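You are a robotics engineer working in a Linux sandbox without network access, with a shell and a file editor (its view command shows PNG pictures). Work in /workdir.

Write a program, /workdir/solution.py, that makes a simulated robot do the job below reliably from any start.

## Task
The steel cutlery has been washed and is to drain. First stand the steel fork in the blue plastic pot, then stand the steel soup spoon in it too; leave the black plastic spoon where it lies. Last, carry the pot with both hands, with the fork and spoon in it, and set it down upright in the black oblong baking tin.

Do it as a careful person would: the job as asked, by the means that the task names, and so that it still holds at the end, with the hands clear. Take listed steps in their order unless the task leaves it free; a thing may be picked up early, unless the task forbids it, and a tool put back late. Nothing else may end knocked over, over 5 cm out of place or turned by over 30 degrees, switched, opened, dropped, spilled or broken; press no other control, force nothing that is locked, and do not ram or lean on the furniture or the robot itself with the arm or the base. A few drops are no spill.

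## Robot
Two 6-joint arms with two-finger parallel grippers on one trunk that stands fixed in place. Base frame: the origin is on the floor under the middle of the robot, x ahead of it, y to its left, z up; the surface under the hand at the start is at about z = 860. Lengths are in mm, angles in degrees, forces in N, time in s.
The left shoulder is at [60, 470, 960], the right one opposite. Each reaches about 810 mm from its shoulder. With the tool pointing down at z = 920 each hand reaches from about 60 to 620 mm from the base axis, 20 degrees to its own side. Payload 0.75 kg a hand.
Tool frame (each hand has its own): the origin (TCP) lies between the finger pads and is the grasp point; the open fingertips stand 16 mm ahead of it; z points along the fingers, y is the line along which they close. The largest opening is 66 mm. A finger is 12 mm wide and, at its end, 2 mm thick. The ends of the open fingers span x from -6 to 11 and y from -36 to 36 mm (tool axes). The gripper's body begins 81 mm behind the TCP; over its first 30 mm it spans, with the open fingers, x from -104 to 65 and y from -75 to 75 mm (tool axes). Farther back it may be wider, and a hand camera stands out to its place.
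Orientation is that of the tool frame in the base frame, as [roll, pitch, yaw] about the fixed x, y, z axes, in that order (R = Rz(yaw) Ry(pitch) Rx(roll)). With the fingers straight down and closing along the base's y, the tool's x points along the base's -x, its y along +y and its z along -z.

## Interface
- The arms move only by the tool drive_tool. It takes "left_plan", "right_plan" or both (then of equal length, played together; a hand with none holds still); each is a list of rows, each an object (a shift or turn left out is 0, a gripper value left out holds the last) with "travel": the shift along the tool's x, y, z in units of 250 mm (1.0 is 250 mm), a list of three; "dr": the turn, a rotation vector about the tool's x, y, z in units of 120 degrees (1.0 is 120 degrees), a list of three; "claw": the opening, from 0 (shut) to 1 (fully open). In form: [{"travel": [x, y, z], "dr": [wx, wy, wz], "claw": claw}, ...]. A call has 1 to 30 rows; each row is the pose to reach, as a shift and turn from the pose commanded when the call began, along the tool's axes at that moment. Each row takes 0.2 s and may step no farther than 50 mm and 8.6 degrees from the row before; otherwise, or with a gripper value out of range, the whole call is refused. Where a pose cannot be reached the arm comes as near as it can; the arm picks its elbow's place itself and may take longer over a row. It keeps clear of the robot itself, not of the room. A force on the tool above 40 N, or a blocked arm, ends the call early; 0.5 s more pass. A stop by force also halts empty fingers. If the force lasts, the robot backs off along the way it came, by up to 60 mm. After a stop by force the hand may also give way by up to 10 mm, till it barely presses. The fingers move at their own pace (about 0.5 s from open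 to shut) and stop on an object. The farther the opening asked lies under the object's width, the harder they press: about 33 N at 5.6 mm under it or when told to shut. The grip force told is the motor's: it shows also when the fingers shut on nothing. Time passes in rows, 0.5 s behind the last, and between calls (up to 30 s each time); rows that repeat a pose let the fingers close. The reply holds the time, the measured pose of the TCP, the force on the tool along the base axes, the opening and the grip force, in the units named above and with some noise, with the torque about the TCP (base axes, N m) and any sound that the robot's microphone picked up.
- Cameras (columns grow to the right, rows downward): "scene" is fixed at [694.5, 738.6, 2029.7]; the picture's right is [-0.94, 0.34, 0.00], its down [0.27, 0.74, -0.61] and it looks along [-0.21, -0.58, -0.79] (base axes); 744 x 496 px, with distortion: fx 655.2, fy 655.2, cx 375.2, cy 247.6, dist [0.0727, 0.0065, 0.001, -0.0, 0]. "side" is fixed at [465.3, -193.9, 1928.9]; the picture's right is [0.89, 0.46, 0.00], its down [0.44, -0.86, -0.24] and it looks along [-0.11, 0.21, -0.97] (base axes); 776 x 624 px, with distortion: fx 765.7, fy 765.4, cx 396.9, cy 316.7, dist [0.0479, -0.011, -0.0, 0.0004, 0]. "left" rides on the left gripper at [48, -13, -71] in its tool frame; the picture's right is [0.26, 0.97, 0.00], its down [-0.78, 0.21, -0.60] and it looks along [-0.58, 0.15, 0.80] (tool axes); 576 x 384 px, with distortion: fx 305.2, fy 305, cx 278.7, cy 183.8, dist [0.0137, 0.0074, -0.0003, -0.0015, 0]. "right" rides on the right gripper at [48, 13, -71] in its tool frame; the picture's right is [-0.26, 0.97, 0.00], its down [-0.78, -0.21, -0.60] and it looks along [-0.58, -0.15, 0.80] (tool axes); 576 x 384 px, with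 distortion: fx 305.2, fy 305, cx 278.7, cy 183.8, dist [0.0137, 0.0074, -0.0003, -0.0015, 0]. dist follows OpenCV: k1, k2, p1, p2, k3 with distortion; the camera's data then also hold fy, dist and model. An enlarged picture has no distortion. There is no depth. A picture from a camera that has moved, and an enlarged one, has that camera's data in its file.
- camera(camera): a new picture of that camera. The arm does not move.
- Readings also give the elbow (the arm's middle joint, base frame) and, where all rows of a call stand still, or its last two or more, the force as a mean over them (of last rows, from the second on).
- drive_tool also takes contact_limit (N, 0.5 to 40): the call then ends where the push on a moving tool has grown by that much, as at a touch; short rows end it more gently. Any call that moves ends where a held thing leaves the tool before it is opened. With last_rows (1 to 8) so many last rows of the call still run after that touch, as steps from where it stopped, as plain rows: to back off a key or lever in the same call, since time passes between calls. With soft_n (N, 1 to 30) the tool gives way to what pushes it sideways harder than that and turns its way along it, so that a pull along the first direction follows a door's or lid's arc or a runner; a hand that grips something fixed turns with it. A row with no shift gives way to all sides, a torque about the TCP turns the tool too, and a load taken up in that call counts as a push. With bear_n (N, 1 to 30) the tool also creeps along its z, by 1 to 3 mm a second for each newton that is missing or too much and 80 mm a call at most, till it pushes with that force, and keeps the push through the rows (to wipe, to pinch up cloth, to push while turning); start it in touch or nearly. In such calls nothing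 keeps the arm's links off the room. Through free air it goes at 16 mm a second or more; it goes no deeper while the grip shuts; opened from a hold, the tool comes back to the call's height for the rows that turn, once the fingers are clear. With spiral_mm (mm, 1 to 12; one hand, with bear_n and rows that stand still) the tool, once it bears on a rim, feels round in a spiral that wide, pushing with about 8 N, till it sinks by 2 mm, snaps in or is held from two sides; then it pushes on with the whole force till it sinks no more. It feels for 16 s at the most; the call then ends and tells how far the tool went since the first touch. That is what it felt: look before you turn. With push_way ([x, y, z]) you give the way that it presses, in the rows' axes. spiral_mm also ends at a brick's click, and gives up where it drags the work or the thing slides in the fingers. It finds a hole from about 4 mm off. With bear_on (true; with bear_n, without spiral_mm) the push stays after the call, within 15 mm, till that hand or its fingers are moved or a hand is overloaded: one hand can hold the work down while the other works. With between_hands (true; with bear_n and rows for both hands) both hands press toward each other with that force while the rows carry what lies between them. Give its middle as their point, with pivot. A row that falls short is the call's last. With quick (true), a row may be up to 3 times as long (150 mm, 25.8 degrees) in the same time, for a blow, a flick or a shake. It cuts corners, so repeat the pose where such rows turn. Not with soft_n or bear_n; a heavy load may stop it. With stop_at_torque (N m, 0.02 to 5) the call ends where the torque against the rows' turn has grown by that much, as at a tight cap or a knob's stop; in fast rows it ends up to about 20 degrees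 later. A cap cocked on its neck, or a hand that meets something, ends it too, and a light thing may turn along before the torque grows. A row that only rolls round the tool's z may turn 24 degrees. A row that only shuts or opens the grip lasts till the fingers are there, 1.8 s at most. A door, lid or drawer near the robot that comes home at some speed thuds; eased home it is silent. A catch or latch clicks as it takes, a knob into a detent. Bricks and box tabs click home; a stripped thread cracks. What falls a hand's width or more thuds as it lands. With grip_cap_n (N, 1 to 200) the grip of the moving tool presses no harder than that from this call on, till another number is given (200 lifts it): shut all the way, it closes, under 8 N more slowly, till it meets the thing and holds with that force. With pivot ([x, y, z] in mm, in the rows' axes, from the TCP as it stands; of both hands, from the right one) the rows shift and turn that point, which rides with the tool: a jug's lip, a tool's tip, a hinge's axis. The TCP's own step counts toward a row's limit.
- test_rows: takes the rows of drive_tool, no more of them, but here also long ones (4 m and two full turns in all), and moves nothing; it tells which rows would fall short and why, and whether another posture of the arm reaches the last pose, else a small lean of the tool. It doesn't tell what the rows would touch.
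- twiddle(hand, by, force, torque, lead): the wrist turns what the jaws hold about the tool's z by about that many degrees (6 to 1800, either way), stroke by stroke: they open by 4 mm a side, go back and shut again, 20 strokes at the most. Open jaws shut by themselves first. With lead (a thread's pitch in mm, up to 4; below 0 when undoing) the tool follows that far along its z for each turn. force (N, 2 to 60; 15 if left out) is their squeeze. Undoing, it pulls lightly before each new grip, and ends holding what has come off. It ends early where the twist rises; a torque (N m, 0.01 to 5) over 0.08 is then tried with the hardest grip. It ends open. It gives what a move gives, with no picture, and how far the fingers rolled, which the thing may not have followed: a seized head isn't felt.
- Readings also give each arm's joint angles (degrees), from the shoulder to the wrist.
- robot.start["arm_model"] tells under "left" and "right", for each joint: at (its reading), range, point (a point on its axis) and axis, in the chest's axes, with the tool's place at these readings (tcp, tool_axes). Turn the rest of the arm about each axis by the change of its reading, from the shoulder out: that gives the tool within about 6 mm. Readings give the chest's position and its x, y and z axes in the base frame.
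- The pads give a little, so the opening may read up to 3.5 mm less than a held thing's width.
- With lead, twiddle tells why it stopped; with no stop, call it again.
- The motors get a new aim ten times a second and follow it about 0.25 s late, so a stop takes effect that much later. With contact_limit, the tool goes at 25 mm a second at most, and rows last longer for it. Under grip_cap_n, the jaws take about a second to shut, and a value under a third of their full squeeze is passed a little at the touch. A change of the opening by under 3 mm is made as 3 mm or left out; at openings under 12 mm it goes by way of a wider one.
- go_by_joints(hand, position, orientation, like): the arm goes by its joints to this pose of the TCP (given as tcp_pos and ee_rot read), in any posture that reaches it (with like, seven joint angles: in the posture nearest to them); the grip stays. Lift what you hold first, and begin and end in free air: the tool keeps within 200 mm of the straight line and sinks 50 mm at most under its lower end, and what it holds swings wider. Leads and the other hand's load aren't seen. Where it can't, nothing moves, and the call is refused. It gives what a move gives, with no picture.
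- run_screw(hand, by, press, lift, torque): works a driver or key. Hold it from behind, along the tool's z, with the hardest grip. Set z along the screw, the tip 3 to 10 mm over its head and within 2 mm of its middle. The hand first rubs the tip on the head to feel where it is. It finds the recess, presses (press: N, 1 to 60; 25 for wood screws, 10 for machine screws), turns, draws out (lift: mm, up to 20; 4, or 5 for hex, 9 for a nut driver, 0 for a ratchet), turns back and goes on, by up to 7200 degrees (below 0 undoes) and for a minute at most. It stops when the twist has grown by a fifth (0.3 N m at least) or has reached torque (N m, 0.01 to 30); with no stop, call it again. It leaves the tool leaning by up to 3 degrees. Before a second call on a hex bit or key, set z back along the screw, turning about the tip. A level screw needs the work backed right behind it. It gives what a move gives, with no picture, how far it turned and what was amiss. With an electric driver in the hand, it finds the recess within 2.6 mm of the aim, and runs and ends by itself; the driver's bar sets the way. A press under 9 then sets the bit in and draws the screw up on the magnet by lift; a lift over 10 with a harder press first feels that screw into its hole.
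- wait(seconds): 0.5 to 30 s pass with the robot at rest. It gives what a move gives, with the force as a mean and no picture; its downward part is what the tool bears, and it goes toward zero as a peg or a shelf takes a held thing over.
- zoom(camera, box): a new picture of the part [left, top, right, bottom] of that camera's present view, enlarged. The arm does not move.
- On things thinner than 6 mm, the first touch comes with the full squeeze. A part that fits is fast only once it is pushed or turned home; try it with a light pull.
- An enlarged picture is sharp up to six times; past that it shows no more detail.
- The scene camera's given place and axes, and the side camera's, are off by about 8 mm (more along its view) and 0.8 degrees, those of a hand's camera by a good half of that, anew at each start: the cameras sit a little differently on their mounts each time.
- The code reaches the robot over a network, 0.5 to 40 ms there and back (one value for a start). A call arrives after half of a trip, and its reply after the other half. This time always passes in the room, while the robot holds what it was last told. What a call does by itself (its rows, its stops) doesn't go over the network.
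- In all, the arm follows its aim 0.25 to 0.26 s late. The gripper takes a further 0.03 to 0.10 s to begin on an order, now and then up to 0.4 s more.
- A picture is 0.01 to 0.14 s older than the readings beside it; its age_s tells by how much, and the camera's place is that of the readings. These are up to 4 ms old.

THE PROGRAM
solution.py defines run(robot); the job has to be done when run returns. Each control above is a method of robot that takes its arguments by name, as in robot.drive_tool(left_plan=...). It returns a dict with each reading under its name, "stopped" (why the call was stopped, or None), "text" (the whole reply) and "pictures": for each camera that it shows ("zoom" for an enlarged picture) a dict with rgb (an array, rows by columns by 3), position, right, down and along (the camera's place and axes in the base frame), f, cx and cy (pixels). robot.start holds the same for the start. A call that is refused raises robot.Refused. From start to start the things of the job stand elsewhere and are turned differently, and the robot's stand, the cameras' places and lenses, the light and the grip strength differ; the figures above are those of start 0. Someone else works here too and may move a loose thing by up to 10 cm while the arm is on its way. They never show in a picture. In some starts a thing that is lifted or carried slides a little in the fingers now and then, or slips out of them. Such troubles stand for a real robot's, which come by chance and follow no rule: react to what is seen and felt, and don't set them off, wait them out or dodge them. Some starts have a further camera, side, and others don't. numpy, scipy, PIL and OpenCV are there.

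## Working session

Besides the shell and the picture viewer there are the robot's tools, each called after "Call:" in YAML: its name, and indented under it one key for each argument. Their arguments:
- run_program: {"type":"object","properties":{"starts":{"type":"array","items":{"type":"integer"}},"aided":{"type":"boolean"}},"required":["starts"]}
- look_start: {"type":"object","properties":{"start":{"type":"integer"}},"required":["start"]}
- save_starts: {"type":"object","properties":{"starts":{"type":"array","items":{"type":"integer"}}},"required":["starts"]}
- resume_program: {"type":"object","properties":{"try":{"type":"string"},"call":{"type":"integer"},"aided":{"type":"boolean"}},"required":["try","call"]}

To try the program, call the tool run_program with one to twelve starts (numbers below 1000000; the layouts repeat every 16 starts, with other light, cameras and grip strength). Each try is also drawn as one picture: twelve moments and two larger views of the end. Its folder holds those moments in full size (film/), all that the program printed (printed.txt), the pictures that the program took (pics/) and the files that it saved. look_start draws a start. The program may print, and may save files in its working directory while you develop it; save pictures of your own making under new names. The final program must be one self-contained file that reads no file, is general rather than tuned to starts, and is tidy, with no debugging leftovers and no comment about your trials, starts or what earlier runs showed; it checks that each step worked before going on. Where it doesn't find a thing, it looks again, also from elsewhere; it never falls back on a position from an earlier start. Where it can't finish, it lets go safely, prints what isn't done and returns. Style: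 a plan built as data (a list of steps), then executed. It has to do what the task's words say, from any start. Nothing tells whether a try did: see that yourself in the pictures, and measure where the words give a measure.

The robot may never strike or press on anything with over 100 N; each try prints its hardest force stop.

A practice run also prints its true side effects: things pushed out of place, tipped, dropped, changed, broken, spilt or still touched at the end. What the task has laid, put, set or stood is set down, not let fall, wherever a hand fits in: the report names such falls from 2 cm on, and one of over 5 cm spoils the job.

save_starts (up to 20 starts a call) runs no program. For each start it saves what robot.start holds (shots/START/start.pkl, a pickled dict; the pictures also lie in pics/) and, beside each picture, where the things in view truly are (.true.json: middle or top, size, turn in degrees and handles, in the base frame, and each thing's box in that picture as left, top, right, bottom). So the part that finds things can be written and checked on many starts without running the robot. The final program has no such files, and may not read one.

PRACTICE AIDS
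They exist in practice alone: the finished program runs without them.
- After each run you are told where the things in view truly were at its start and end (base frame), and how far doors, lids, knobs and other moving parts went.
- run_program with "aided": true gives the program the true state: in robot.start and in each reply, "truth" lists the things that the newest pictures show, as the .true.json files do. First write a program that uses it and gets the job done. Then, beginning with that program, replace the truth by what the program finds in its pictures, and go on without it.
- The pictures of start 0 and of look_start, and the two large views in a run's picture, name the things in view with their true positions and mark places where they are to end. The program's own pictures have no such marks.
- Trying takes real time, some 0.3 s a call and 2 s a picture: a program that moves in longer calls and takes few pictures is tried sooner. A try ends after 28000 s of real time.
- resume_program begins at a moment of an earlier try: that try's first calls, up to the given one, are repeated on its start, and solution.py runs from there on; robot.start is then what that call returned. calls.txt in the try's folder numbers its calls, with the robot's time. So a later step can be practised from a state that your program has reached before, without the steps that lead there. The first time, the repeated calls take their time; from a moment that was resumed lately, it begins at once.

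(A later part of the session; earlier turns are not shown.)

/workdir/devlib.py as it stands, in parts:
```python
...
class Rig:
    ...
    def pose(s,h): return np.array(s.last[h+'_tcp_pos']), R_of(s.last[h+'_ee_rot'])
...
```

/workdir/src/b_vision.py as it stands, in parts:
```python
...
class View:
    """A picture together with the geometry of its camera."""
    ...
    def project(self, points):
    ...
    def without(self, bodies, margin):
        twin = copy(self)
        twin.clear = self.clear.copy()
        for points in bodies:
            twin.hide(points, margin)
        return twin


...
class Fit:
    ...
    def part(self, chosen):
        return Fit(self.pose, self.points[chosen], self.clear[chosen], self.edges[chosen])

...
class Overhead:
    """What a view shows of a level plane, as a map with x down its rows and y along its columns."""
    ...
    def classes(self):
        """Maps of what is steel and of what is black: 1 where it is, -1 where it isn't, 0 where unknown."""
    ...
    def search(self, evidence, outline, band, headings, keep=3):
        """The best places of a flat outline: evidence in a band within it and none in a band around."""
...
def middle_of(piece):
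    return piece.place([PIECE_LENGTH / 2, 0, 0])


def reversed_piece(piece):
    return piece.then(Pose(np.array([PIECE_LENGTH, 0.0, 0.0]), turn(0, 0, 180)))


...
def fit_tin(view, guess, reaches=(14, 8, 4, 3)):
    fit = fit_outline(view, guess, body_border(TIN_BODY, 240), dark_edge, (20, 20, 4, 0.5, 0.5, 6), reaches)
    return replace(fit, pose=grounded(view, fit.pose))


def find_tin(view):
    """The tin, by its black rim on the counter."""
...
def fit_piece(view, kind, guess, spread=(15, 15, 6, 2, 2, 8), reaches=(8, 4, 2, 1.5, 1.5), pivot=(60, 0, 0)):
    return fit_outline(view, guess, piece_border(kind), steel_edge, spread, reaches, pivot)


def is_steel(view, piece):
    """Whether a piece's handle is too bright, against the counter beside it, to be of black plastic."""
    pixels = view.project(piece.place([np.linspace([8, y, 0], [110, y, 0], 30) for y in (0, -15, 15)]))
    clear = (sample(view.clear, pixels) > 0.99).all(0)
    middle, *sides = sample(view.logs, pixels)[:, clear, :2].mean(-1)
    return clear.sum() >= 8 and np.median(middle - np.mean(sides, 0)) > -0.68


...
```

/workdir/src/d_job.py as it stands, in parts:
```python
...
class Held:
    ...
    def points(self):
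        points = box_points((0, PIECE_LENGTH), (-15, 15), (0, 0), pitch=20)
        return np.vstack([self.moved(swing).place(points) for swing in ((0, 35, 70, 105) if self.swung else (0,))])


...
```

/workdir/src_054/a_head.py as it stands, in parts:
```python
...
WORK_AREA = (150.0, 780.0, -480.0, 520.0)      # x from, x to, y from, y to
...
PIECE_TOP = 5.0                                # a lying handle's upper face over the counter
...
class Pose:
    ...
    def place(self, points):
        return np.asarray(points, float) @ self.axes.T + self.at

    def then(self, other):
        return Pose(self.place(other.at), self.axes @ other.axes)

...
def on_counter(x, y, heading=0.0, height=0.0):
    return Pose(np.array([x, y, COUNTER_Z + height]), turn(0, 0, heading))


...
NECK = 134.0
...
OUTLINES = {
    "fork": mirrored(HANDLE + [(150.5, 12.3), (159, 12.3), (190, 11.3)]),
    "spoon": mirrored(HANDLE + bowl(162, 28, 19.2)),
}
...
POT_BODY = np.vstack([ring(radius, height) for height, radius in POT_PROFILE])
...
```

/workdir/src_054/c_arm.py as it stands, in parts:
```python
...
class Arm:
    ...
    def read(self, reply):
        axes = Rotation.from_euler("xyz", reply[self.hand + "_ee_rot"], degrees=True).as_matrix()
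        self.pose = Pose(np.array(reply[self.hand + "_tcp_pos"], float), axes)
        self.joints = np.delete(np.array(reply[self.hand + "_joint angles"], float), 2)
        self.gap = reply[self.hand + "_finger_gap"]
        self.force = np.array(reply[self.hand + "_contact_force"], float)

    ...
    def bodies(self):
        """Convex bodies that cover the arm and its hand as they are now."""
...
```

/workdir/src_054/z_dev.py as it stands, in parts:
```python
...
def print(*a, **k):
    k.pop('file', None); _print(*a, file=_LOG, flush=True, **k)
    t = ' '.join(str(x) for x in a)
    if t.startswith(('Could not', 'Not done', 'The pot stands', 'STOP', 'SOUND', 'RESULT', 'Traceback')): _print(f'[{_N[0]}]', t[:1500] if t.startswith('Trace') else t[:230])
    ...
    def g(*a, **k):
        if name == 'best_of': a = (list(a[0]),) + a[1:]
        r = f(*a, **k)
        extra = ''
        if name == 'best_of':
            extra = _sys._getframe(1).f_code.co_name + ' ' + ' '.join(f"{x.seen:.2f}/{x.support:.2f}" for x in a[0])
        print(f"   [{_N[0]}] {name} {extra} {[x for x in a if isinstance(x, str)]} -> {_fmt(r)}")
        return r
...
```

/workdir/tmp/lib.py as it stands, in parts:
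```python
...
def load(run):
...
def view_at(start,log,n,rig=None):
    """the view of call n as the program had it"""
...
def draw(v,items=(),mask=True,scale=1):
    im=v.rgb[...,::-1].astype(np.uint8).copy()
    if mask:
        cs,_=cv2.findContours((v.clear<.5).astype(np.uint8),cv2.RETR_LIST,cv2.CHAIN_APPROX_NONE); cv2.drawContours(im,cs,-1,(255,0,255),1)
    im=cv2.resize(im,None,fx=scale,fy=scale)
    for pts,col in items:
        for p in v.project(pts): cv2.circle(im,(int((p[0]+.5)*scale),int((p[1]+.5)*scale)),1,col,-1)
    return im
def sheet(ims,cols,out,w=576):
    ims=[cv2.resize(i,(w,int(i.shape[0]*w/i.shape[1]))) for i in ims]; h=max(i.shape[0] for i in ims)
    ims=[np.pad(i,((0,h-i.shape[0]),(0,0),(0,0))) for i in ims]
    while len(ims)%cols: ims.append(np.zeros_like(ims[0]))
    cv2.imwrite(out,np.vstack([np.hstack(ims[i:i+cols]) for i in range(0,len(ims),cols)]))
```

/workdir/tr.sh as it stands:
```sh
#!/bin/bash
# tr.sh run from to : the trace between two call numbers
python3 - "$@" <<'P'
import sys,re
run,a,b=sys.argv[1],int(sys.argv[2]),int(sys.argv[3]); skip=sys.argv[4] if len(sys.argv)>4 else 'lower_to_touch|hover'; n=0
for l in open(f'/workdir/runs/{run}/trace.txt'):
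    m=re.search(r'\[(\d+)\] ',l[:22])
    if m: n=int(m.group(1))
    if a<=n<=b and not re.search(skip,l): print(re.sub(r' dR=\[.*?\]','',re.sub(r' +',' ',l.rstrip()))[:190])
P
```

Call:
run_program:
  starts: [146,147,148,149,150,151,152,153,154,155,156,157]
  aided: false

```text
start 146: the program ran to its end; ended at 305 s after 248 calls; force stops 0; side effects: none; picture: runs/055_start146/film.png
truly, at the start (base frame, mm): fork middle [279.0, 187.0, 863.0], turned -89.0 degrees; cutlery pot middle [376.0, 50.0, 918.0], turned -90.0 degrees; soup spoon middle [276.0, -53.0, 862.0], turned 15.0 degrees; pie tin middle [610.0, 13.0, 877.0], turned 0.0 degrees; salad spoon middle [346.0, 350.0, 863.0], turned -90.0 degrees
truly, at the end (base frame, mm): fork middle [575.0, 33.0, 947.0], turned -166.0 degrees; cutlery pot middle [557.0, 18.0, 922.0], turned -87.0 degrees; soup spoon middle [567.0, 34.0, 946.0], turned -140.0 degrees; pie tin middle [610.0, 13.0, 877.0], turned 0.0 degrees; salad spoon middle [346.0, 350.0, 863.0], turned -90.0 degrees
truly, parts that move: cutlery drawer slides from 0 (shut) to 351 (open) mm: 0 at the start, 0 to 0 on the way, 0 at the end; utensil drawer slides from 0 (shut) to 351 (open) mm: 0 at the start, 0 to 0 on the way, 0 at the end
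[166] Could not lift the pot: it has slid between the fingers.
[248] The pot stands in the tin with the fork and the spoon in it.

start 147: the program ran to its end; ended at 338 s after 274 calls; force stops 0; side effects: none; picture: runs/055_start147/film.png
truly, at the start (base frame, mm): fork middle [309.0, 127.0, 863.0], turned 104.0 degrees; cutlery pot middle [302.0, -37.0, 918.0], turned -100.0 degrees; soup spoon middle [366.0, -187.0, 863.0], turned -35.0 degrees; pie tin middle [646.0, -33.0, 877.0], turned 78.0 degrees; mug middle [427.0, 607.0, 905.0], turned -100.0 degrees; salad spoon middle [380.0, 300.0, 863.0], turned -90.0 degrees; drinking bottle cap middle [650.0, 460.0, 1077.0], turned -90.0 degrees; drinking bottle middle [650.0, 460.0, 977.0], turned -90.0 degrees; glass middle [550.0, 675.0, 918.0], turned -90.0 degrees; sponge middle [395.0, 795.0, 878.0]
truly, at the end (base frame, mm): fork middle [603.0, -53.0, 947.0], turned 171.0 degrees; cutlery pot middle [580.0, -59.0, 922.0], turned -76.0 degrees; soup spoon middle [597.0, -65.0, 946.0], turned 171.0 degrees; pie tin middle [646.0, -33.0, 877.0], turned 78.0 degrees; salad spoon middle [380.0, 300.0, 863.0], turned -90.0 degrees
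truly, parts that move: utensil drawer slides from 0 (shut) to 351 (open) mm: 0 at the start, 0 to 0 on the way, 0 at the end
[213] Could not set the pot down in the tin: it has slid between the fingers.
[274] The pot stands in the tin with the fork and the spoon in it.

start 148: the program ran to its end; ended at 649 s after 560 calls; force stops 0; side effects: none; picture: runs/055_start148/film.png
truly, at the start (base frame, mm): fork middle [304.0, 112.0, 863.0], turned -4.0 degrees; cutlery pot middle [356.0, 0.0, 918.0], turned -90.0 degrees; soup spoon middle [311.0, -199.0, 863.0], turned -2.0 degrees; pie tin middle [554.0, -65.0, 877.0], turned -95.0 degrees; salad spoon middle [326.0, 300.0, 863.0], turned -90.0 degrees
truly, at the end (base frame, mm): fork middle [213.0, 106.0, 864.0], turned 13.0 degrees; cutlery pot middle [356.0, 0.0, 918.0], turned -90.0 degrees; soup spoon middle [311.0, -199.0, 863.0], turned -2.0 degrees; pie tin middle [554.0, -65.0, 877.0], turned -95.0 degrees; salad spoon middle [326.0, 300.0, 863.0], turned -90.0 degrees; mug middle [377.0, 607.0, 905.0], turned -100.0 degrees
truly, parts that move: utensil drawer slides from 0 (shut) to 351 (open) mm: 0 at the start, 0 to 0 on the way, 0 at the end; cutlery drawer slides from 0 (shut) to 351 (open) mm: 0 at the start, 0 to 0 on the way, 0 at the end
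[38] STOP time: 52.6 | left_tcp_pos: [242.1, 106.7, 1050.9] | left_ee_rot: [-180.0, 9.8, 175.2] | left_contact_force: [-0.3, 2.3, -2.2] | left_wrist_torque: [-0.11, -0.15, -0.04] | left_finger_gap: 0.0 | left_gripper_force: 17.0 | left
[38] Could not stand the fork in the pot: stopped in row 6 (left hand): the held thing left the tool; the commanded pose is now the measured one.
[39] Could not stand the fork in the pot: the fork is not in the hand.
[80] Could not pick up the fork: the fingers did not find the counter.
[116] Could not pick up the fork: the fingers did not find the counter.
[158] Could not pick up the fork: the fingers did not find the counter.
[197] Could not pick up the fork: the fingers did not find the counter.
[240] Could not pick up the fork: the fingers did not find the counter.
[277] Could not pick up the fork: the fingers did not find the counter.
[318] Could not pick up the fork: the fingers did not find the counter.
[357] Could not pick up the fork: the fingers did not find the counter.
[398] Could not pick up the fork: the fingers did not find the counter.
[436] Could not pick up the fork: the fingers did not find the counter.
[477] Could not pick up the fork: the fingers did not find the counter.
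[516] Could not pick up the fork: the fingers did not find the counter.
[557] Could not pick up the fork: the fingers did not find the counter.
[560] Not done: pick up the fork; stand the fork in the pot; pick up the spoon; stand the spoon in the pot; take the pot in both hands; lift the pot; set the pot down in the tin; see the pot stand in the tin.

start 149: the program ran to its end; ended at 451 s after 400 calls; force stops 0; side effects: none; picture: runs/055_start149/film.png
truly, at the start (base frame, mm): fork middle [364.0, 225.0, 863.0], turned -12.0 degrees; cutlery pot middle [265.0, 132.0, 918.0], turned -4.0 degrees; soup spoon middle [309.0, -162.0, 863.0], turned 174.0 degrees; pie tin middle [571.0, 24.0, 877.0], turned -86.0 degrees; salad spoon middle [324.0, 400.0, 863.0], turned -90.0 degrees
truly, at the end (base frame, mm): fork middle [575.0, 35.0, 945.0], turned -170.0 degrees; cutlery pot middle [557.0, 23.0, 922.0], turned -2.0 degrees; soup spoon middle [564.0, 39.0, 946.0], turned -114.0 degrees; pie tin middle [571.0, 24.0, 877.0], turned -86.0 degrees; salad spoon middle [324.0, 400.0, 863.0], turned -90.0 degrees
truly, parts that move: cutlery drawer slides from 0 (shut) to 351 (open) mm: 0 at the start, 0 to 0 on the way, 0 at the end; utensil drawer slides from 0 (shut) to 351 (open) mm: 0 at the start, 0 to 0 on the way, 0 at the end
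[22] Could not pick up the fork: the fork is no longer under the hand.
[38] Could not pick up the fork: the fork is no longer under the hand.
[59] Could not pick up the fork: the fork is no longer under the hand.
[118] Could not stand the fork in the pot: this grip on the fork will not do.
[400] The pot stands in the tin with the fork and the spoon in it.

start 150: the program ran to its end; ended at 314 s after 263 calls; force stops 0; side effects: none; picture: runs/055_start150/film.png
truly, at the start (base frame, mm): fork middle [258.0, 180.0, 863.0], turned 86.0 degrees; cutlery pot middle [387.0, 50.0, 918.0], turned -90.0 degrees; soup spoon middle [361.0, -145.0, 863.0], turned 75.0 degrees; pie tin middle [575.0, -36.0, 877.0], turned 88.0 degrees; salad spoon middle [357.0, 350.0, 863.0], turned -90.0 degrees
truly, at the end (base frame, mm): fork middle [578.0, -19.0, 946.0], turned 160.0 degrees; cutlery pot middle [559.0, -17.0, 922.0], turned -91.0 degrees; soup spoon middle [566.0, 1.0, 947.0], turned -128.0 degrees; pie tin middle [575.0, -36.0, 877.0], turned 88.0 degrees; salad spoon middle [357.0, 350.0, 863.0], turned -90.0 degrees
[263] The pot stands in the tin with the fork and the spoon in it.

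start 151: the program ran to its end; ended at 344 s after 288 calls; force stops 0; side effects: none; picture: runs/055_start151/film.png
truly, at the start (base frame, mm): fork middle [281.0, 168.0, 863.0], turned -171.0 degrees; cutlery pot middle [353.0, 50.0, 918.0], turned -90.0 degrees; soup spoon middle [319.0, -172.0, 863.0], turned -15.0 degrees; pie tin middle [596.0, 170.0, 877.0], turned -67.0 degrees; salad spoon middle [323.0, 350.0, 863.0], turned -90.0 degrees
truly, at the end (base frame, mm): fork middle [575.0, 104.0, 945.0], turned 149.0 degrees; cutlery pot middle [554.0, 109.0, 922.0], turned -102.0 degrees; soup spoon middle [568.0, 93.0, 947.0], turned 162.0 degrees; pie tin middle [596.0, 170.0, 877.0], turned -67.0 degrees; salad spoon middle [323.0, 350.0, 863.0], turned -90.0 degrees
truly, parts that move: cutlery drawer slides from 0 (shut) to 351 (open) mm: 0 at the start, 0 to 0 on the way, 0 at the end; utensil drawer slides from 0 (shut) to 351 (open) mm: 0 at the start, 0 to 0 on the way, 0 at the end
[23] Could not pick up the fork: the fork is no longer under the hand.
[215] Could not set the pot down in the tin: it has slid between the fingers.
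[288] The pot stands in the tin with the fork and the spoon in it.

start 152: the program ran to its end; ended at 317 s after 274 calls; force stops 0; side effects: none; picture: runs/055_start152/film.png
truly, at the start (base frame, mm): fork middle [279.0, 193.0, 863.0], turned 173.0 degrees; cutlery pot middle [388.0, 50.0, 918.0], turned -90.0 degrees; soup spoon middle [350.0, -149.0, 863.0], turned 88.0 degrees; pie tin middle [597.0, 175.0, 877.0], turned -88.0 degrees; salad spoon middle [358.0, 350.0, 863.0], turned -90.0 degrees
truly, at the end (base frame, mm): fork middle [581.0, 96.0, 946.0], turned 166.0 degrees; cutlery pot middle [562.0, 94.0, 922.0], turned -90.0 degrees; soup spoon middle [566.0, 114.0, 947.0], turned -126.0 degrees; pie tin middle [597.0, 175.0, 877.0], turned -88.0 degrees; salad spoon middle [358.0, 350.0, 863.0], turned -90.0 degrees
truly, parts that move: cutlery drawer slides from 0 (shut) to 351 (open) mm: 0 at the start, 0 to 0 on the way, 0 at the end
[274] The pot stands in the tin with the fork and the spoon in it.

start 153: the program ran to its end; ended at 321 s after 257 calls; force stops 0; side effects: none; picture: runs/055_start153/film.png
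truly, at the start (base frame, mm): fork middle [294.0, 180.0, 863.0], turned -90.0 degrees; cutlery pot middle [387.0, 103.0, 918.0], turned 108.0 degrees; soup spoon middle [369.0, -168.0, 863.0], turned -95.0 degrees; pie tin middle [594.0, 80.0, 877.0], turned -90.0 degrees; salad spoon middle [324.0, 350.0, 863.0], turned -90.0 degrees; drinking bottle cap middle [600.0, 510.0, 1077.0], turned -90.0 degrees
truly, at the end (base frame, mm): fork middle [579.0, 44.0, 945.0], turned -179.0 degrees; cutlery pot middle [559.0, 39.0, 922.0], turned 108.0 degrees; soup spoon middle [579.0, 31.0, 948.0], turned -166.0 degrees; pie tin middle [594.0, 80.0, 877.0], turned -90.0 degrees; salad spoon middle [324.0, 350.0, 863.0], turned -90.0 degrees
[257] The pot stands in the tin with the fork and the spoon in it.

start 154: the program ran to its end; ended at 309 s after 249 calls; force stops 0; side effects: none; picture: runs/055_start154/film.png
truly, at the start (base frame, mm): fork middle [303.0, 180.0, 863.0], turned -90.0 degrees; cutlery pot middle [386.0, 129.0, 918.0], turned -17.0 degrees; soup spoon middle [427.0, -106.0, 863.0], turned 92.0 degrees; pie tin middle [605.0, 119.0, 877.0], turned -90.0 degrees; salad spoon middle [333.0, 350.0, 863.0], turned -90.0 degrees; drinking bottle cap middle [600.0, 510.0, 1077.0], turned -90.0 degrees
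truly, at the end (base frame, mm): fork middle [570.0, 86.0, 945.0], turned -172.0 degrees; cutlery pot middle [550.0, 79.0, 922.0], turned -15.0 degrees; soup spoon middle [567.0, 84.0, 953.0], turned -125.0 degrees; pie tin middle [605.0, 119.0, 877.0], turned -90.0 degrees; salad spoon middle [333.0, 350.0, 863.0], turned -90.0 degrees
truly, parts that move: cutlery drawer slides from 0 (shut) to 351 (open) mm: 0 at the start, 0 to 0 on the way, 0 at the end; utensil drawer slides from 0 (shut) to 351 (open) mm: 0 at the start, 0 to 0 on the way, 0 at the end; towel drawer slides from 0 (shut) to 351 (open) mm: 0 at the start, 0 to 0 on the way, 0 at the end
[100] Could not stand the spoon in the pot: the right hand cannot reach that far.
[249] The pot stands in the tin with the fork and the spoon in it.

start 155: the program ran to its end; ended at 316 s after 274 calls; force stops 0; side effects: none; picture: runs/055_start155/film.png
truly, at the start (base frame, mm): fork middle [288.0, 234.0, 863.0], turned -28.0 degrees; cutlery pot middle [275.0, 99.0, 918.0], turned 23.0 degrees; soup spoon middle [320.0, -155.0, 863.0], turned 169.0 degrees; pie tin middle [636.0, 95.0, 877.0], turned -88.0 degrees; salad spoon middle [352.0, 400.0, 863.0], turned -90.0 degrees
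truly, at the end (base frame, mm): fork middle [625.0, 36.0, 946.0], turned 173.0 degrees; cutlery pot middle [606.0, 36.0, 922.0], turned 25.0 degrees; soup spoon middle [619.0, 38.0, 950.0], turned -151.0 degrees; pie tin middle [636.0, 95.0, 877.0], turned -88.0 degrees; salad spoon middle [352.0, 400.0, 863.0], turned -90.0 degrees
truly, parts that move: cutlery drawer slides from 0 (shut) to 351 (open) mm: 0 at the start, 0 to 0 on the way, 0 at the end; utensil drawer slides from 0 (shut) to 351 (open) mm: 0 at the start, 0 to 0 on the way, 0 at the end
[219] Could not set the pot down in the tin: the tin has been moved.
[274] The pot stands in the tin with the fork and the spoon in it.

start 156: the program ran to its end; ended at 301 s after 261 calls; force stops 0; side effects: none; picture: runs/055_start156/film.png
truly, at the start (base frame, mm): fork middle [294.0, 230.0, 863.0], turned -90.0 degrees; cutlery pot middle [381.0, 177.0, 918.0], turned -123.0 degrees; soup spoon middle [271.0, -64.0, 863.0], turned -112.0 degrees; pie tin middle [632.0, 204.0, 877.0], turned -82.0 degrees; salad spoon middle [324.0, 400.0, 863.0], turned -90.0 degrees; drinking bottle cap middle [600.0, 560.0, 1077.0], turned -90.0 degrees
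truly, at the end (base frame, mm): fork middle [610.0, 103.0, 948.0], turned 154.0 degrees; cutlery pot middle [587.0, 112.0, 922.0], turned -139.0 degrees; soup spoon middle [602.0, 104.0, 947.0], turned 159.0 degrees; pie tin middle [632.0, 204.0, 877.0], turned -82.0 degrees; salad spoon middle [324.0, 400.0, 863.0], turned -90.0 degrees
truly, parts that move: cutlery drawer slides from 0 (shut) to 351 (open) mm: 0 at the start, 0 to 0 on the way, 0 at the end; utensil drawer slides from 0 (shut) to 351 (open) mm: 0 at the start, 0 to 0 on the way, 0 at the end
[261] The pot stands in the tin with the fork and the spoon in it.

start 157: the program ran to its end; ended at 381 s after 306 calls; force stops 0; side effects: none; picture: runs/055_start157/film.png
truly, at the start (base frame, mm): fork middle [290.0, 156.0, 863.0], turned 10.0 degrees; cutlery pot middle [353.0, 50.0, 918.0], turned -90.0 degrees; soup spoon middle [291.0, -184.0, 863.0], turned -104.0 degrees; pie tin middle [603.0, 39.0, 877.0], turned 86.0 degrees; salad spoon middle [323.0, 350.0, 863.0], turned -90.0 degrees
truly, at the end (base frame, mm): fork middle [589.0, 37.0, 948.0], turned -174.0 degrees; cutlery pot middle [565.0, 36.0, 922.0], turned -76.0 degrees; soup spoon middle [574.0, 52.0, 946.0], turned -138.0 degrees; pie tin middle [603.0, 39.0, 877.0], turned 86.0 degrees; salad spoon middle [323.0, 350.0, 863.0], turned -90.0 degrees
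truly, parts that move: utensil drawer slides from 0 (shut) to 351 (open) mm: 0 at the start, 0 to 0 on the way, 0 at the end; cutlery drawer slides from 0 (shut) to 351 (open) mm: 0 at the start, 0 to 0 on the way, 0 at the end
[100] STOP time: 134.3 | left_tcp_pos: [119.4, 332.1, 1075.1] | left_ee_rot: [180.0, 0.2, 113.2] | left_contact_force: [0.5, -1.9, 0.1] | left_wrist_torque: [0.02, -0.04, 0.02] | left_finger_gap: 66.0 | left_gripper_force: 0.0 | left_jo
[100] Could not pick up the spoon: stopped in row 7 (right hand): the held thing left the tool; the commanded pose is now the measured one.
[101] Could not stand the spoon in the pot: the spoon is not in the hand.
[306] The pot stands in the tin with the fork and the spoon in it.
```

```bash
cd /workdir && ./tr.sh 055_start148 30 82 | cut -c1-150 | awk '!/lower_to_touch/ || NR%4==0'; grep choose_grasp runs/055_start148/trace.txt | sed 's/.*Grasp//' | tr '\n' ' '; python3 - <<'E'
import glob
print([f.split('/')[-1] for f in sorted(glob.glob('/workdir/runs/055_start148/pics/*.png'))][8:30])
E
```

```text
[35] t=46.3 grip<pick_up l n=7 p=[242.9 107.9 878.6] d=[ 1.4 0.2 -0.3] F=[1.2, -2.9, 8.9] gap=11.9 g=21.6
[36] t=48.5 move<pick_up l n=8 p=[241.3 108.7 947.5] d=[-0.2 1. -1.4] F=[1.4, -0.7, -9.7] gap=11.9 g=22.1
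== stand the fork in the pot
[37] t=50.4 grip<stand_in_pot l n=7 p=[241.5 108.3 948.2] d=[-0. 0.6 -0.7] F=[1.6, -1.3, -8.3] gap=11.9 g=21.8
STOP time: 52.6 | left_tcp_pos: [242.1, 106.7, 1050.9] | left_ee_rot: [-180.0, 9.8, 175.2] | left_contact_force: [-0.3, 2.3, -2.2] | left_wrist_torque
[38] t=52.6 move<rise<stand_in_pot l n=7 p=[ 242.1 106.7 1050.9] d=[ 0.2 0.2 -0.6] F=[-0.3, 2.3, -2.2] gap=0.0 g=17.0
Could not stand the fork in the pot: stopped in row 6 (left hand): the held thing left the tool; the commanded pose is now the measured one.
== stand the fork in the pot
[39] t=54.5 grip<stand_in_pot l n=7 p=[ 242.1 106.6 1050.9] d=[ 0.2 0.1 -0.6] F=[0.0, 0.7, -0.8] gap=0.0 g=17.2
Could not stand the fork in the pot: the fork is not in the hand.
== pick up the fork
[40] t=55.7 move<rise<park l n=3 p=[ 241.7 106.9 1059.8] d=[-0.2 0.4 -0.2] F=[-3.8, 9.1, -7.3] gap=0.0 g=17.1
[41] t=60.4 travel<park<survey l n=21 p=[ 121.4 329.9 1074.6] d=[ 1.4 -0.1 -0.4] F=[1.6, -7.5, 4.8] gap=0.0 g=16.7
 [44] best_of find_pot 1.00/0.62 [] -> <[368.6 -8.7 859.8] h-0 t0.0>
 [44] find_pot [] -> <[368.6 -8.7 859.8] h-0 t0.0>
 [45] recognise ['fork'] -> None
 [46] recognise ['fork'] -> None
 [47] recognise ['fork'] -> None
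 [48] recognise ['fork'] -> None
 [49] recognise ['fork'] -> None
 [49] best_of find_pot 1.00/1.00 [] -> <[361.6 6.6 859.9] h0 t0.1>
 [49] find_pot [] -> <[361.6 6.6 859.9] h0 t0.1>
 [50] recognise ['fork'] -> None
 [51] recognise ['fork'] -> <[125.5 93. 857.6] h13 t2.8>
 [51] survey [] -> {pot: <[368.6 -8.7 859.8] h-0 t0.0>, tin: <[565.7 -71.2 860. ] h86 t0.0>, fork: <[135.8 75. 864.9] h13 t0.0>}
 [51] choose_grasp [] -> Grasp(left s42 a10)
[52] t=70.1 travel<look_from_above<home_in l n=22 p=[ 105.2 66.9 1025.8] d=[-1.5 -1.4 -0.1] F=[-1.6, 14.1, -3.7] gap=66.1 g=0.1
 [53] best_of pot_near 0.36/0.84 0.36/0.82 0.34/0.64 [] -> <[327.5 -25.9 864.1] h-0 t3.4>
 [53] recognise ['fork'] -> <[100.5 67.2 870.5] h11 t3.6>
 [53] choose_grasp [] -> Grasp(left s42 a10)
[56] t=73.9 move<settle<home_in l n=9 p=[ 90.5 65.6 924.7] d=[-0.9 0.2 -0.4] F=[0.1, -1.9, 5.8] gap=36.0 g=0.0
 [57] best_of home_in 1.00/0.93 1.00/0.27 1.00/0.92 1.00/0.93 1.00/0.27 1.00/0.93 1.00/0.73 1.00/0.27 1.00/0.74 [] -> <[101.5 72.9 866.4] h12 t3.3>
[60] t=76.5 move<settle<home_in l n=7 p=[143.3 81.5 895.9] d=[ 0.5 -0.1 1.7] F=[-0.6, -1.8, 5.2] gap=36.0 g=0.1
 [61] best_of home_in 0.91/0.92 0.82/0.33 0.91/0.92 0.90/0.91 0.80/0.34 0.90/0.92 0.91/0.92 0.83/0.33 0.91/0.92 [] -> <[103.7 75.1 866.4] h12 t2.1>
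[62] t=78.7 move<pick_up l n=5 p=[143.8 82.8 884.2] d=[-0.7 -1.2 0.7] F=[-1.0, -1.6, 5.6] gap=27.0 g=0.0
Could not pick up the fork: the fingers did not find the counter.
== pick up the fork
[81] t=98.2 move<rise<park l n=11 p=[ 145.4 83.1 1061.6] d=[ 0.9 -0.9 1.6] F=[0.4, -0.3, -7.2] gap=27.0 g=0.0
[82] t=103.0 travel<park<survey l n=21 p=[ 121. 329.3 1075.9] d=[ 1. -0.7 0.9] F=[1.7, -8.9, 5.0] gap=27.0 g=0.0
(left s42 a10) (left s42 a10) (left s42 a10) (left s42 a10) (left s42 a0) (left s42 a0) (left s42 a10) (left s42 a10) (left s42 a0) (left s42 a0) (right s42 a20) (right s42 a20) (left s42 a10) (left s42 a10) (right s42 a10) (right s42 a10) (left s42 a0) (left s42 a0) (right s42 a20) (right s42 a20) (left s42 a20) (left s42 a0) (right s42 a10) (right s42 a10) (left s42 a0) (left s42 a0) (left s42 a10) (left s42 a10) ['013_zoom.png', '014_zoom.png', '015_zoom.png', '016_zoom.png', '019_left.png', '020_scene.png', '021_side.png', '023_left.png', '024_scene.png', '025_side.png', '027_left.png', '051_scene.png', '052_side.png', '053_zoom.png', '054_zoom.png', '055_zoom.png', '056_zoom.png', '057_zoom.png', '058_zoom.png', '059_zoom.png', '062_left.png', '063_scene.png']
```

```bash
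cd /workdir && cat > tmp/v148.py <<'E'
exec(open('/workdir/tmp/lib.py').read())
start,log=load('055_start148'); ims=[]
ns=[n for n in range(40,82) if log[n][0] in('camera','zoom')]; print([(n,log[n][1].get('camera'),log[n][0]) for n in ns])
hs=[n for n in ns if log[n][1]['camera']=='left']; zs=[n for n in ns if log[n][0]=='zoom']
for n in [zs[-1]]+hs:
    v,rig=view_at(start,log,n); ims.append(draw(v))
sheet(ims,2,'tmp/a.png',560)
E
python3 tmp/v148.py
```

```text
[(43, 'scene', 'camera'), (44, 'side', 'camera'), (45, 'scene', 'zoom'), (46, 'scene', 'zoom'), (47, 'scene', 'zoom'), (48, 'scene', 'zoom'), (49, 'scene', 'zoom'), (50, 'side', 'zoom'), (51, 'side', 'zoom'), (53, 'left', 'camera'), (54, 'scene', 'camera'), (55, 'side', 'camera'), (57, 'left', 'camera'), (58, 'scene', 'camera'), (59, 'side', 'camera'), (61, 'left', 'camera')]
```

View /workdir/tmp/a.png

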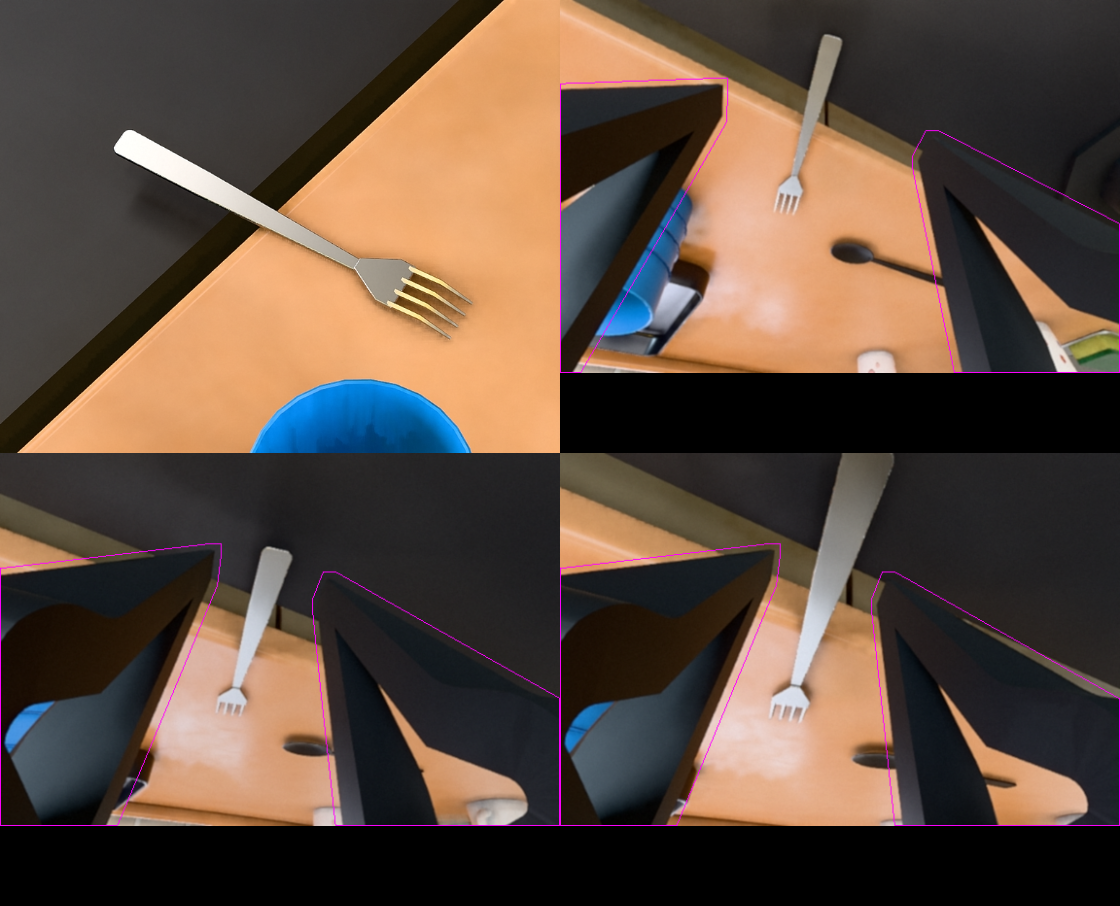

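```bash
cd /workdir && python3 - <<'E'
import re,glob,numpy as np
D=[]
for f in sorted(glob.glob('runs/05[1-5]*/trace.txt')):
    z8=None
    for l in open(f):
        m=re.search(r'\d (move<pick_up|grip<pick_up) . n=\d+ p=\[([^\]]*)\].*gap=([\d.]+)',l)
        if m:
            z=float(m[2].split()[2])
            if m[1][0]=='m' and 25<float(m[3])<29: z8=z
            elif m[1][0]=='g' and z8: D.append(z-(z8-8)); z8=None
print(len(D),np.percentile(D,[0,2,10,50,90,98,100]).round(1))
E
cat > tmp/v148.py <<'E'
exec(open('/workdir/tmp/lib.py').read())
start,log=load('055_start148'); ims=[]
v,rig=view_at(start,log,43); v=v.without([b for a in rig.arms.values() for b in a.bodies()],6)
ov=Overhead(v,WORK_AREA,PIECE_TOP,1.5); pl=ov.search(ov.classes()[0],OUTLINES['fork'],9.,range(0,360,3),keep=5)
for n,(s,guess) in zip(range(45,50),pl):
    z,_=view_at(start,log,n)
    fits=[fit_piece(z,'fork',pose.then(Pose(np.array([x,0.,0.])))) for pose,x in product((guess,reversed_piece(guess)),(0.,-10.,10.))]
    f=max(fits,key=lambda f:f.support); h,e=(f.part(f.points[:,0]<l) for l in (NECK,3.))
    print(n,round(s,2),guess.at,round(guess.heading),'->',f.pose.at,round(f.pose.heading),*(f"{x.seen:.2f}/{x.support:.2f}" for x in (f,h,e)),is_steel(z,f.pose))
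    ims.append(draw(z,[(f.pose.place(f.points[f.edges>0]),(0,255,0)),(f.pose.place(f.points[f.edges==0]),(0,0,255))]))
ims.append(draw(v)[150:400,300:650])
sheet(ims,3,'tmp/a.png',420)
E
python3 tmp/v148.py
```

```text
145 [-7.6 -6.4 -4.8 -2.3  1.5  2.8  3.8]
45 0.68 [ 230.5 -204.   865. ] 0 -> [ 228.8 -201.3  857.2] -1 1.00/0.74 1.00/1.00 1.00/1.00 True
46 0.6 [687.6 311.9 865. ] 132 -> [688.3 308.3 863.7] 131 1.00/0.45 1.00/0.57 1.00/0.18 True
47 0.6 [ 656.5 -123.4  865. ] 87 -> [ 652.1 -120.4  870.5] 83 1.00/0.30 1.00/0.40 1.00/0.11 True
48 0.59 [610.8 392.7 865. ] -45 -> [609.4 394.3 873.1] -46 1.00/0.44 1.00/0.60 1.00/0.10 True
49 0.52 [ 653.5 -168.4  865. ] 87 -> [ 646.8 -164.6  867.1] 84 1.00/0.30 1.00/0.43 1.00/0.00 True
```

View /workdir/tmp/a.png

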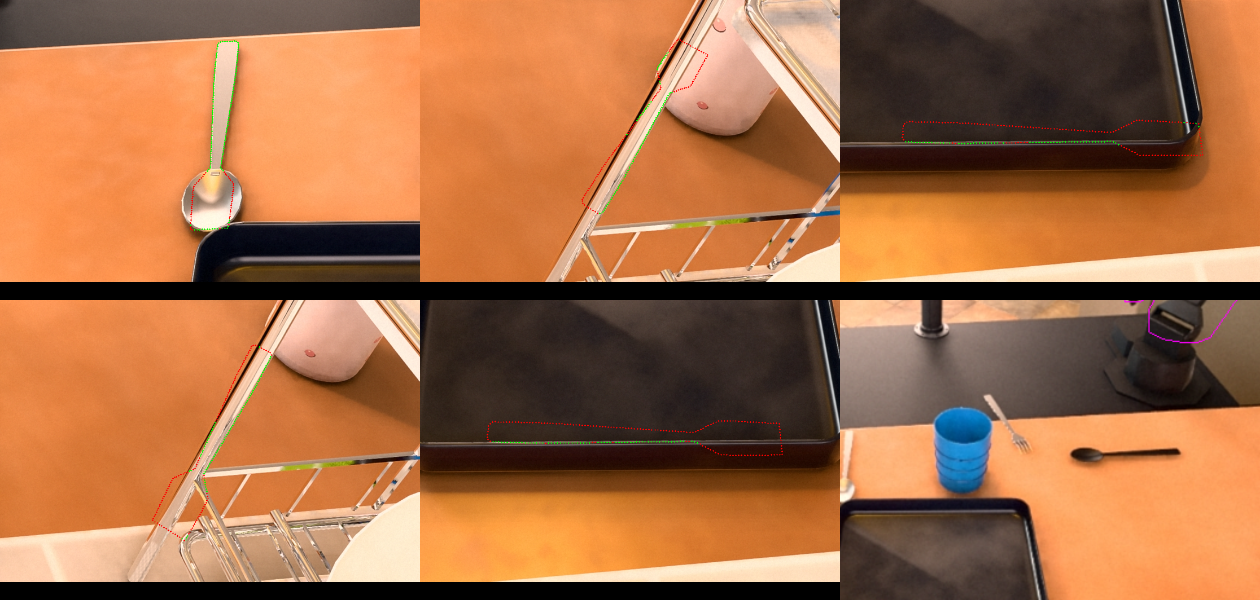

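```bash
cd /workdir && cat src/z_inj.py; ./tr.sh 055_start155 218 224 | grep tin | cut -c1-150; grep -h "tin: <" runs/055_start155/trace.txt | tail -2 | cut -c1-170; ./tr.sh 055_start154 96 101 | cut -c1-170;  cat > tmp/v148.py <<'E'
exec(open('/workdir/tmp/lib.py').read())
start,log=load('055_start148')
v,rig=view_at(start,log,43); v=v.without([b for a in rig.arms.values() for b in a.bodies()],6)
for x0 in (150,90):
    ov=Overhead(v,(x0,*WORK_AREA[1:]),PIECE_TOP,1.5); pl=ov.search(ov.classes()[0],OUTLINES['fork'],9.,range(0,360,3),keep=10)
    print([(round(s,2),*middle_of(g)[:2].round().astype(int).tolist()) for s,g in pl])
E
python3 tmp/v148.py
```

```text
# ---- swing injection (dev only)
_pick = pick_up
_count = Counter()
def pick_up(job, kind):
    _pick(job, kind)
    _count[kind] += 1
    h = _INJ.get(kind, [])
    if _count[kind] <= len(h):
        arm = job.held.arm; rig = job.rig
        rig.move({arm: arm.forward(arm.aim).shifted((h[_count[kind] - 1] - 70) * UP)}, step=12.0)
        rig.grip([arm], 0.0, grip_cap_n=1.5); rig.grip([arm], 0.0)
        rig.grip([arm], 0.0, grip_cap_n=200)
        print('INJECTED', arm.gap); rig.look(arm.hand)
PLAN = [replace(s, act=pick_up) if s.act is _pick else s for s in PLAN[:4]]
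_move = Rig.move
def _move2(self, goals, *a, **k):
    _move(self, goals, *a, **k)
    if _sys._getframe(1).f_code.co_name == 'lay_down': self.look(next(iter(goals)).hand)
Rig.move = _move2
 [219] best_of check_tin_has_stayed 0.45/0.60 [] -> None
Could not set the pot down in the tin: the tin has been moved.
== set the pot down in the tin
 [223] best_of check_tin_has_stayed 0.38/0.91 [] -> <[642.7 83.1 860. ] h91 t0.0>
   [141] survey  [] -> {pot: <[252.   81.3 860. ] h0 t0.0>, tin: <[621.5  81.4 860. ] h92 t0.0>}
   [274] survey  [] -> {pot: <[591.3  40.  860.1] h-0 t0.1>, tin: <[619.9  96.9 860. ] h92 t0.0>}
[96] t=126.5 grip<stand_in_pot r n=7 p=[ 425.4 -147.6 946.4] d=[-2. 0.4 -1.5] F=[2.0, 1.7, -8.2] gap=11.4 g=32.7
[97] t=128.5 move<rise<stand_in_pot r n=7 p=[ 426. -147. 1059.3] d=[-1.4 1. -0.7] F=[-19.4, -16.0, -12.6] gap=11.4 g=33.0
 [98] pot_lookout [] -> <[ 266.1 66.9 1160.5] h47 t136.3>
[99] t=135.6 travel<stand_in_pot r n=29 p=[ 266.1 66. 1156. ] d=[ 0. -0.9 -4.5] F=[2.4, 14.1, 2.8] gap=11.4 g=32.9
 [100] best_of pot_near 0.50/1.00 0.50/1.00 0.50/1.00 [] -> <[391.4 148.2 871.2] h0 t0.3>
 [100] pot_mismatch [] -> 0.00
Could not stand the spoon in the pot: the right hand cannot reach that far.
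== stand the spoon in the pot
[101] t=138.3 grip<stand_in_pot r n=7 p=[ 265.8 65.7 1157. ] d=[-0.3 -1.2 -3.5] F=[3.0, 13.7, 2.6] gap=11.4 g=33.0
[(0.68, 326, -204), (0.6, 624, 382), (0.6, 662, -28), (0.59, 678, 326), (0.52, 658, -73), (0.52, 746, 292), (0.51, 450, -28), (0.49, 656, -138), (0.49, 446, -96), (0.49, 748, -55)]
[(0.68, 326, -204), (0.6, 624, 382), (0.6, 662, -28), (0.59, 678, 326), (0.52, 658, -73), (0.52, 746, 292), (0.51, 450, -28), (0.49, 656, -138), (0.49, 446, -96), (0.49, 748, -55)]
```

```bash
cd /workdir && cat > tmp/v148.py <<'E'
exec(open('/workdir/tmp/lib.py').read())
start,log=load('055_start148'); ims=[]
v,rig=view_at(start,log,43); v=v.without([b for a in rig.arms.values() for b in a.bodies()],6)
ov=Overhead(v,(90,420,-100,300),PIECE_TOP,1.5); c=ov.classes()[0]
ims+=[ov.rgb[...,::-1].astype(np.uint8),np.dstack([((c+1)*127).astype(np.uint8)]*3)]
print([(round(s,2),*middle_of(g)[:2].round().astype(int).tolist(),round(g.heading)) for s,g in ov.search(c,OUTLINES['fork'],9.,range(0,360,3),keep=4)])
for run,n0,n in (('055_start155',140,219),('054_start139',0,231)):
    start,log=load(run); c=log[n][1]['camera']
    n0=max(i for i in range(1,170) if log[i][0]=='camera' and log[i][1]['camera']==c and i<140)
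    b=find_tin(View(start['pictures'][c]))
    v,rig=view_at(start,log,n); v=v.without([b for a in rig.arms.values() for b in a.bodies()],6)
    pot=on_counter(*(np.mean([a.pose.at for a in rig.arms.values()],0)[:2]+[5,0]),0,55); v=v.without([pot.place(POT_BODY)],6)
    f=fit_tin(v,b,(8,4,3)); t=find_tin(v); g=fit_tin(v,t,(8,4,3)); print(c,b.at,f.pose.at,round(f.seen,2),round(f.support,2),round(f.contrast,2),'|',t.at,round(g.seen,2),round(g.support,2),round(g.contrast,2))
    p=v.project(b.at).astype(int)
    im=draw(v,[(f.pose.place(f.points[f.edges>0]),(0,255,0)),(f.pose.place(f.points[(f.edges==0)&f.clear]),(0,0,255)),(g.pose.place(g.points[g.edges>0]),(255,255,0))],scale=2)
    ims.append(im[max(2*p[1]-220,0):2*p[1]+170,max(2*p[0]-250,0):2*p[0]+250])
sheet(ims,2,'tmp/a.png',520)
E
python3 tmp/v148.py
```

```text
[(0.43, 210, 203, 93), (0.39, 212, 158, 93), (0.35, 230, 89, 15), (0.31, 280, -44, 180)]
scene [621.4  81.5 860. ] [623.8  81.4 860. ] 0.45 0.58 1.32 | [642.3  82.7 860. ] 0.46 0.86 1.84
scene [649.1 107.4 860. ] [648.7 107.3 860. ] 0.44 0.82 1.64 | [663.6 107.9 860. ] 0.4 0.89 1.83
```

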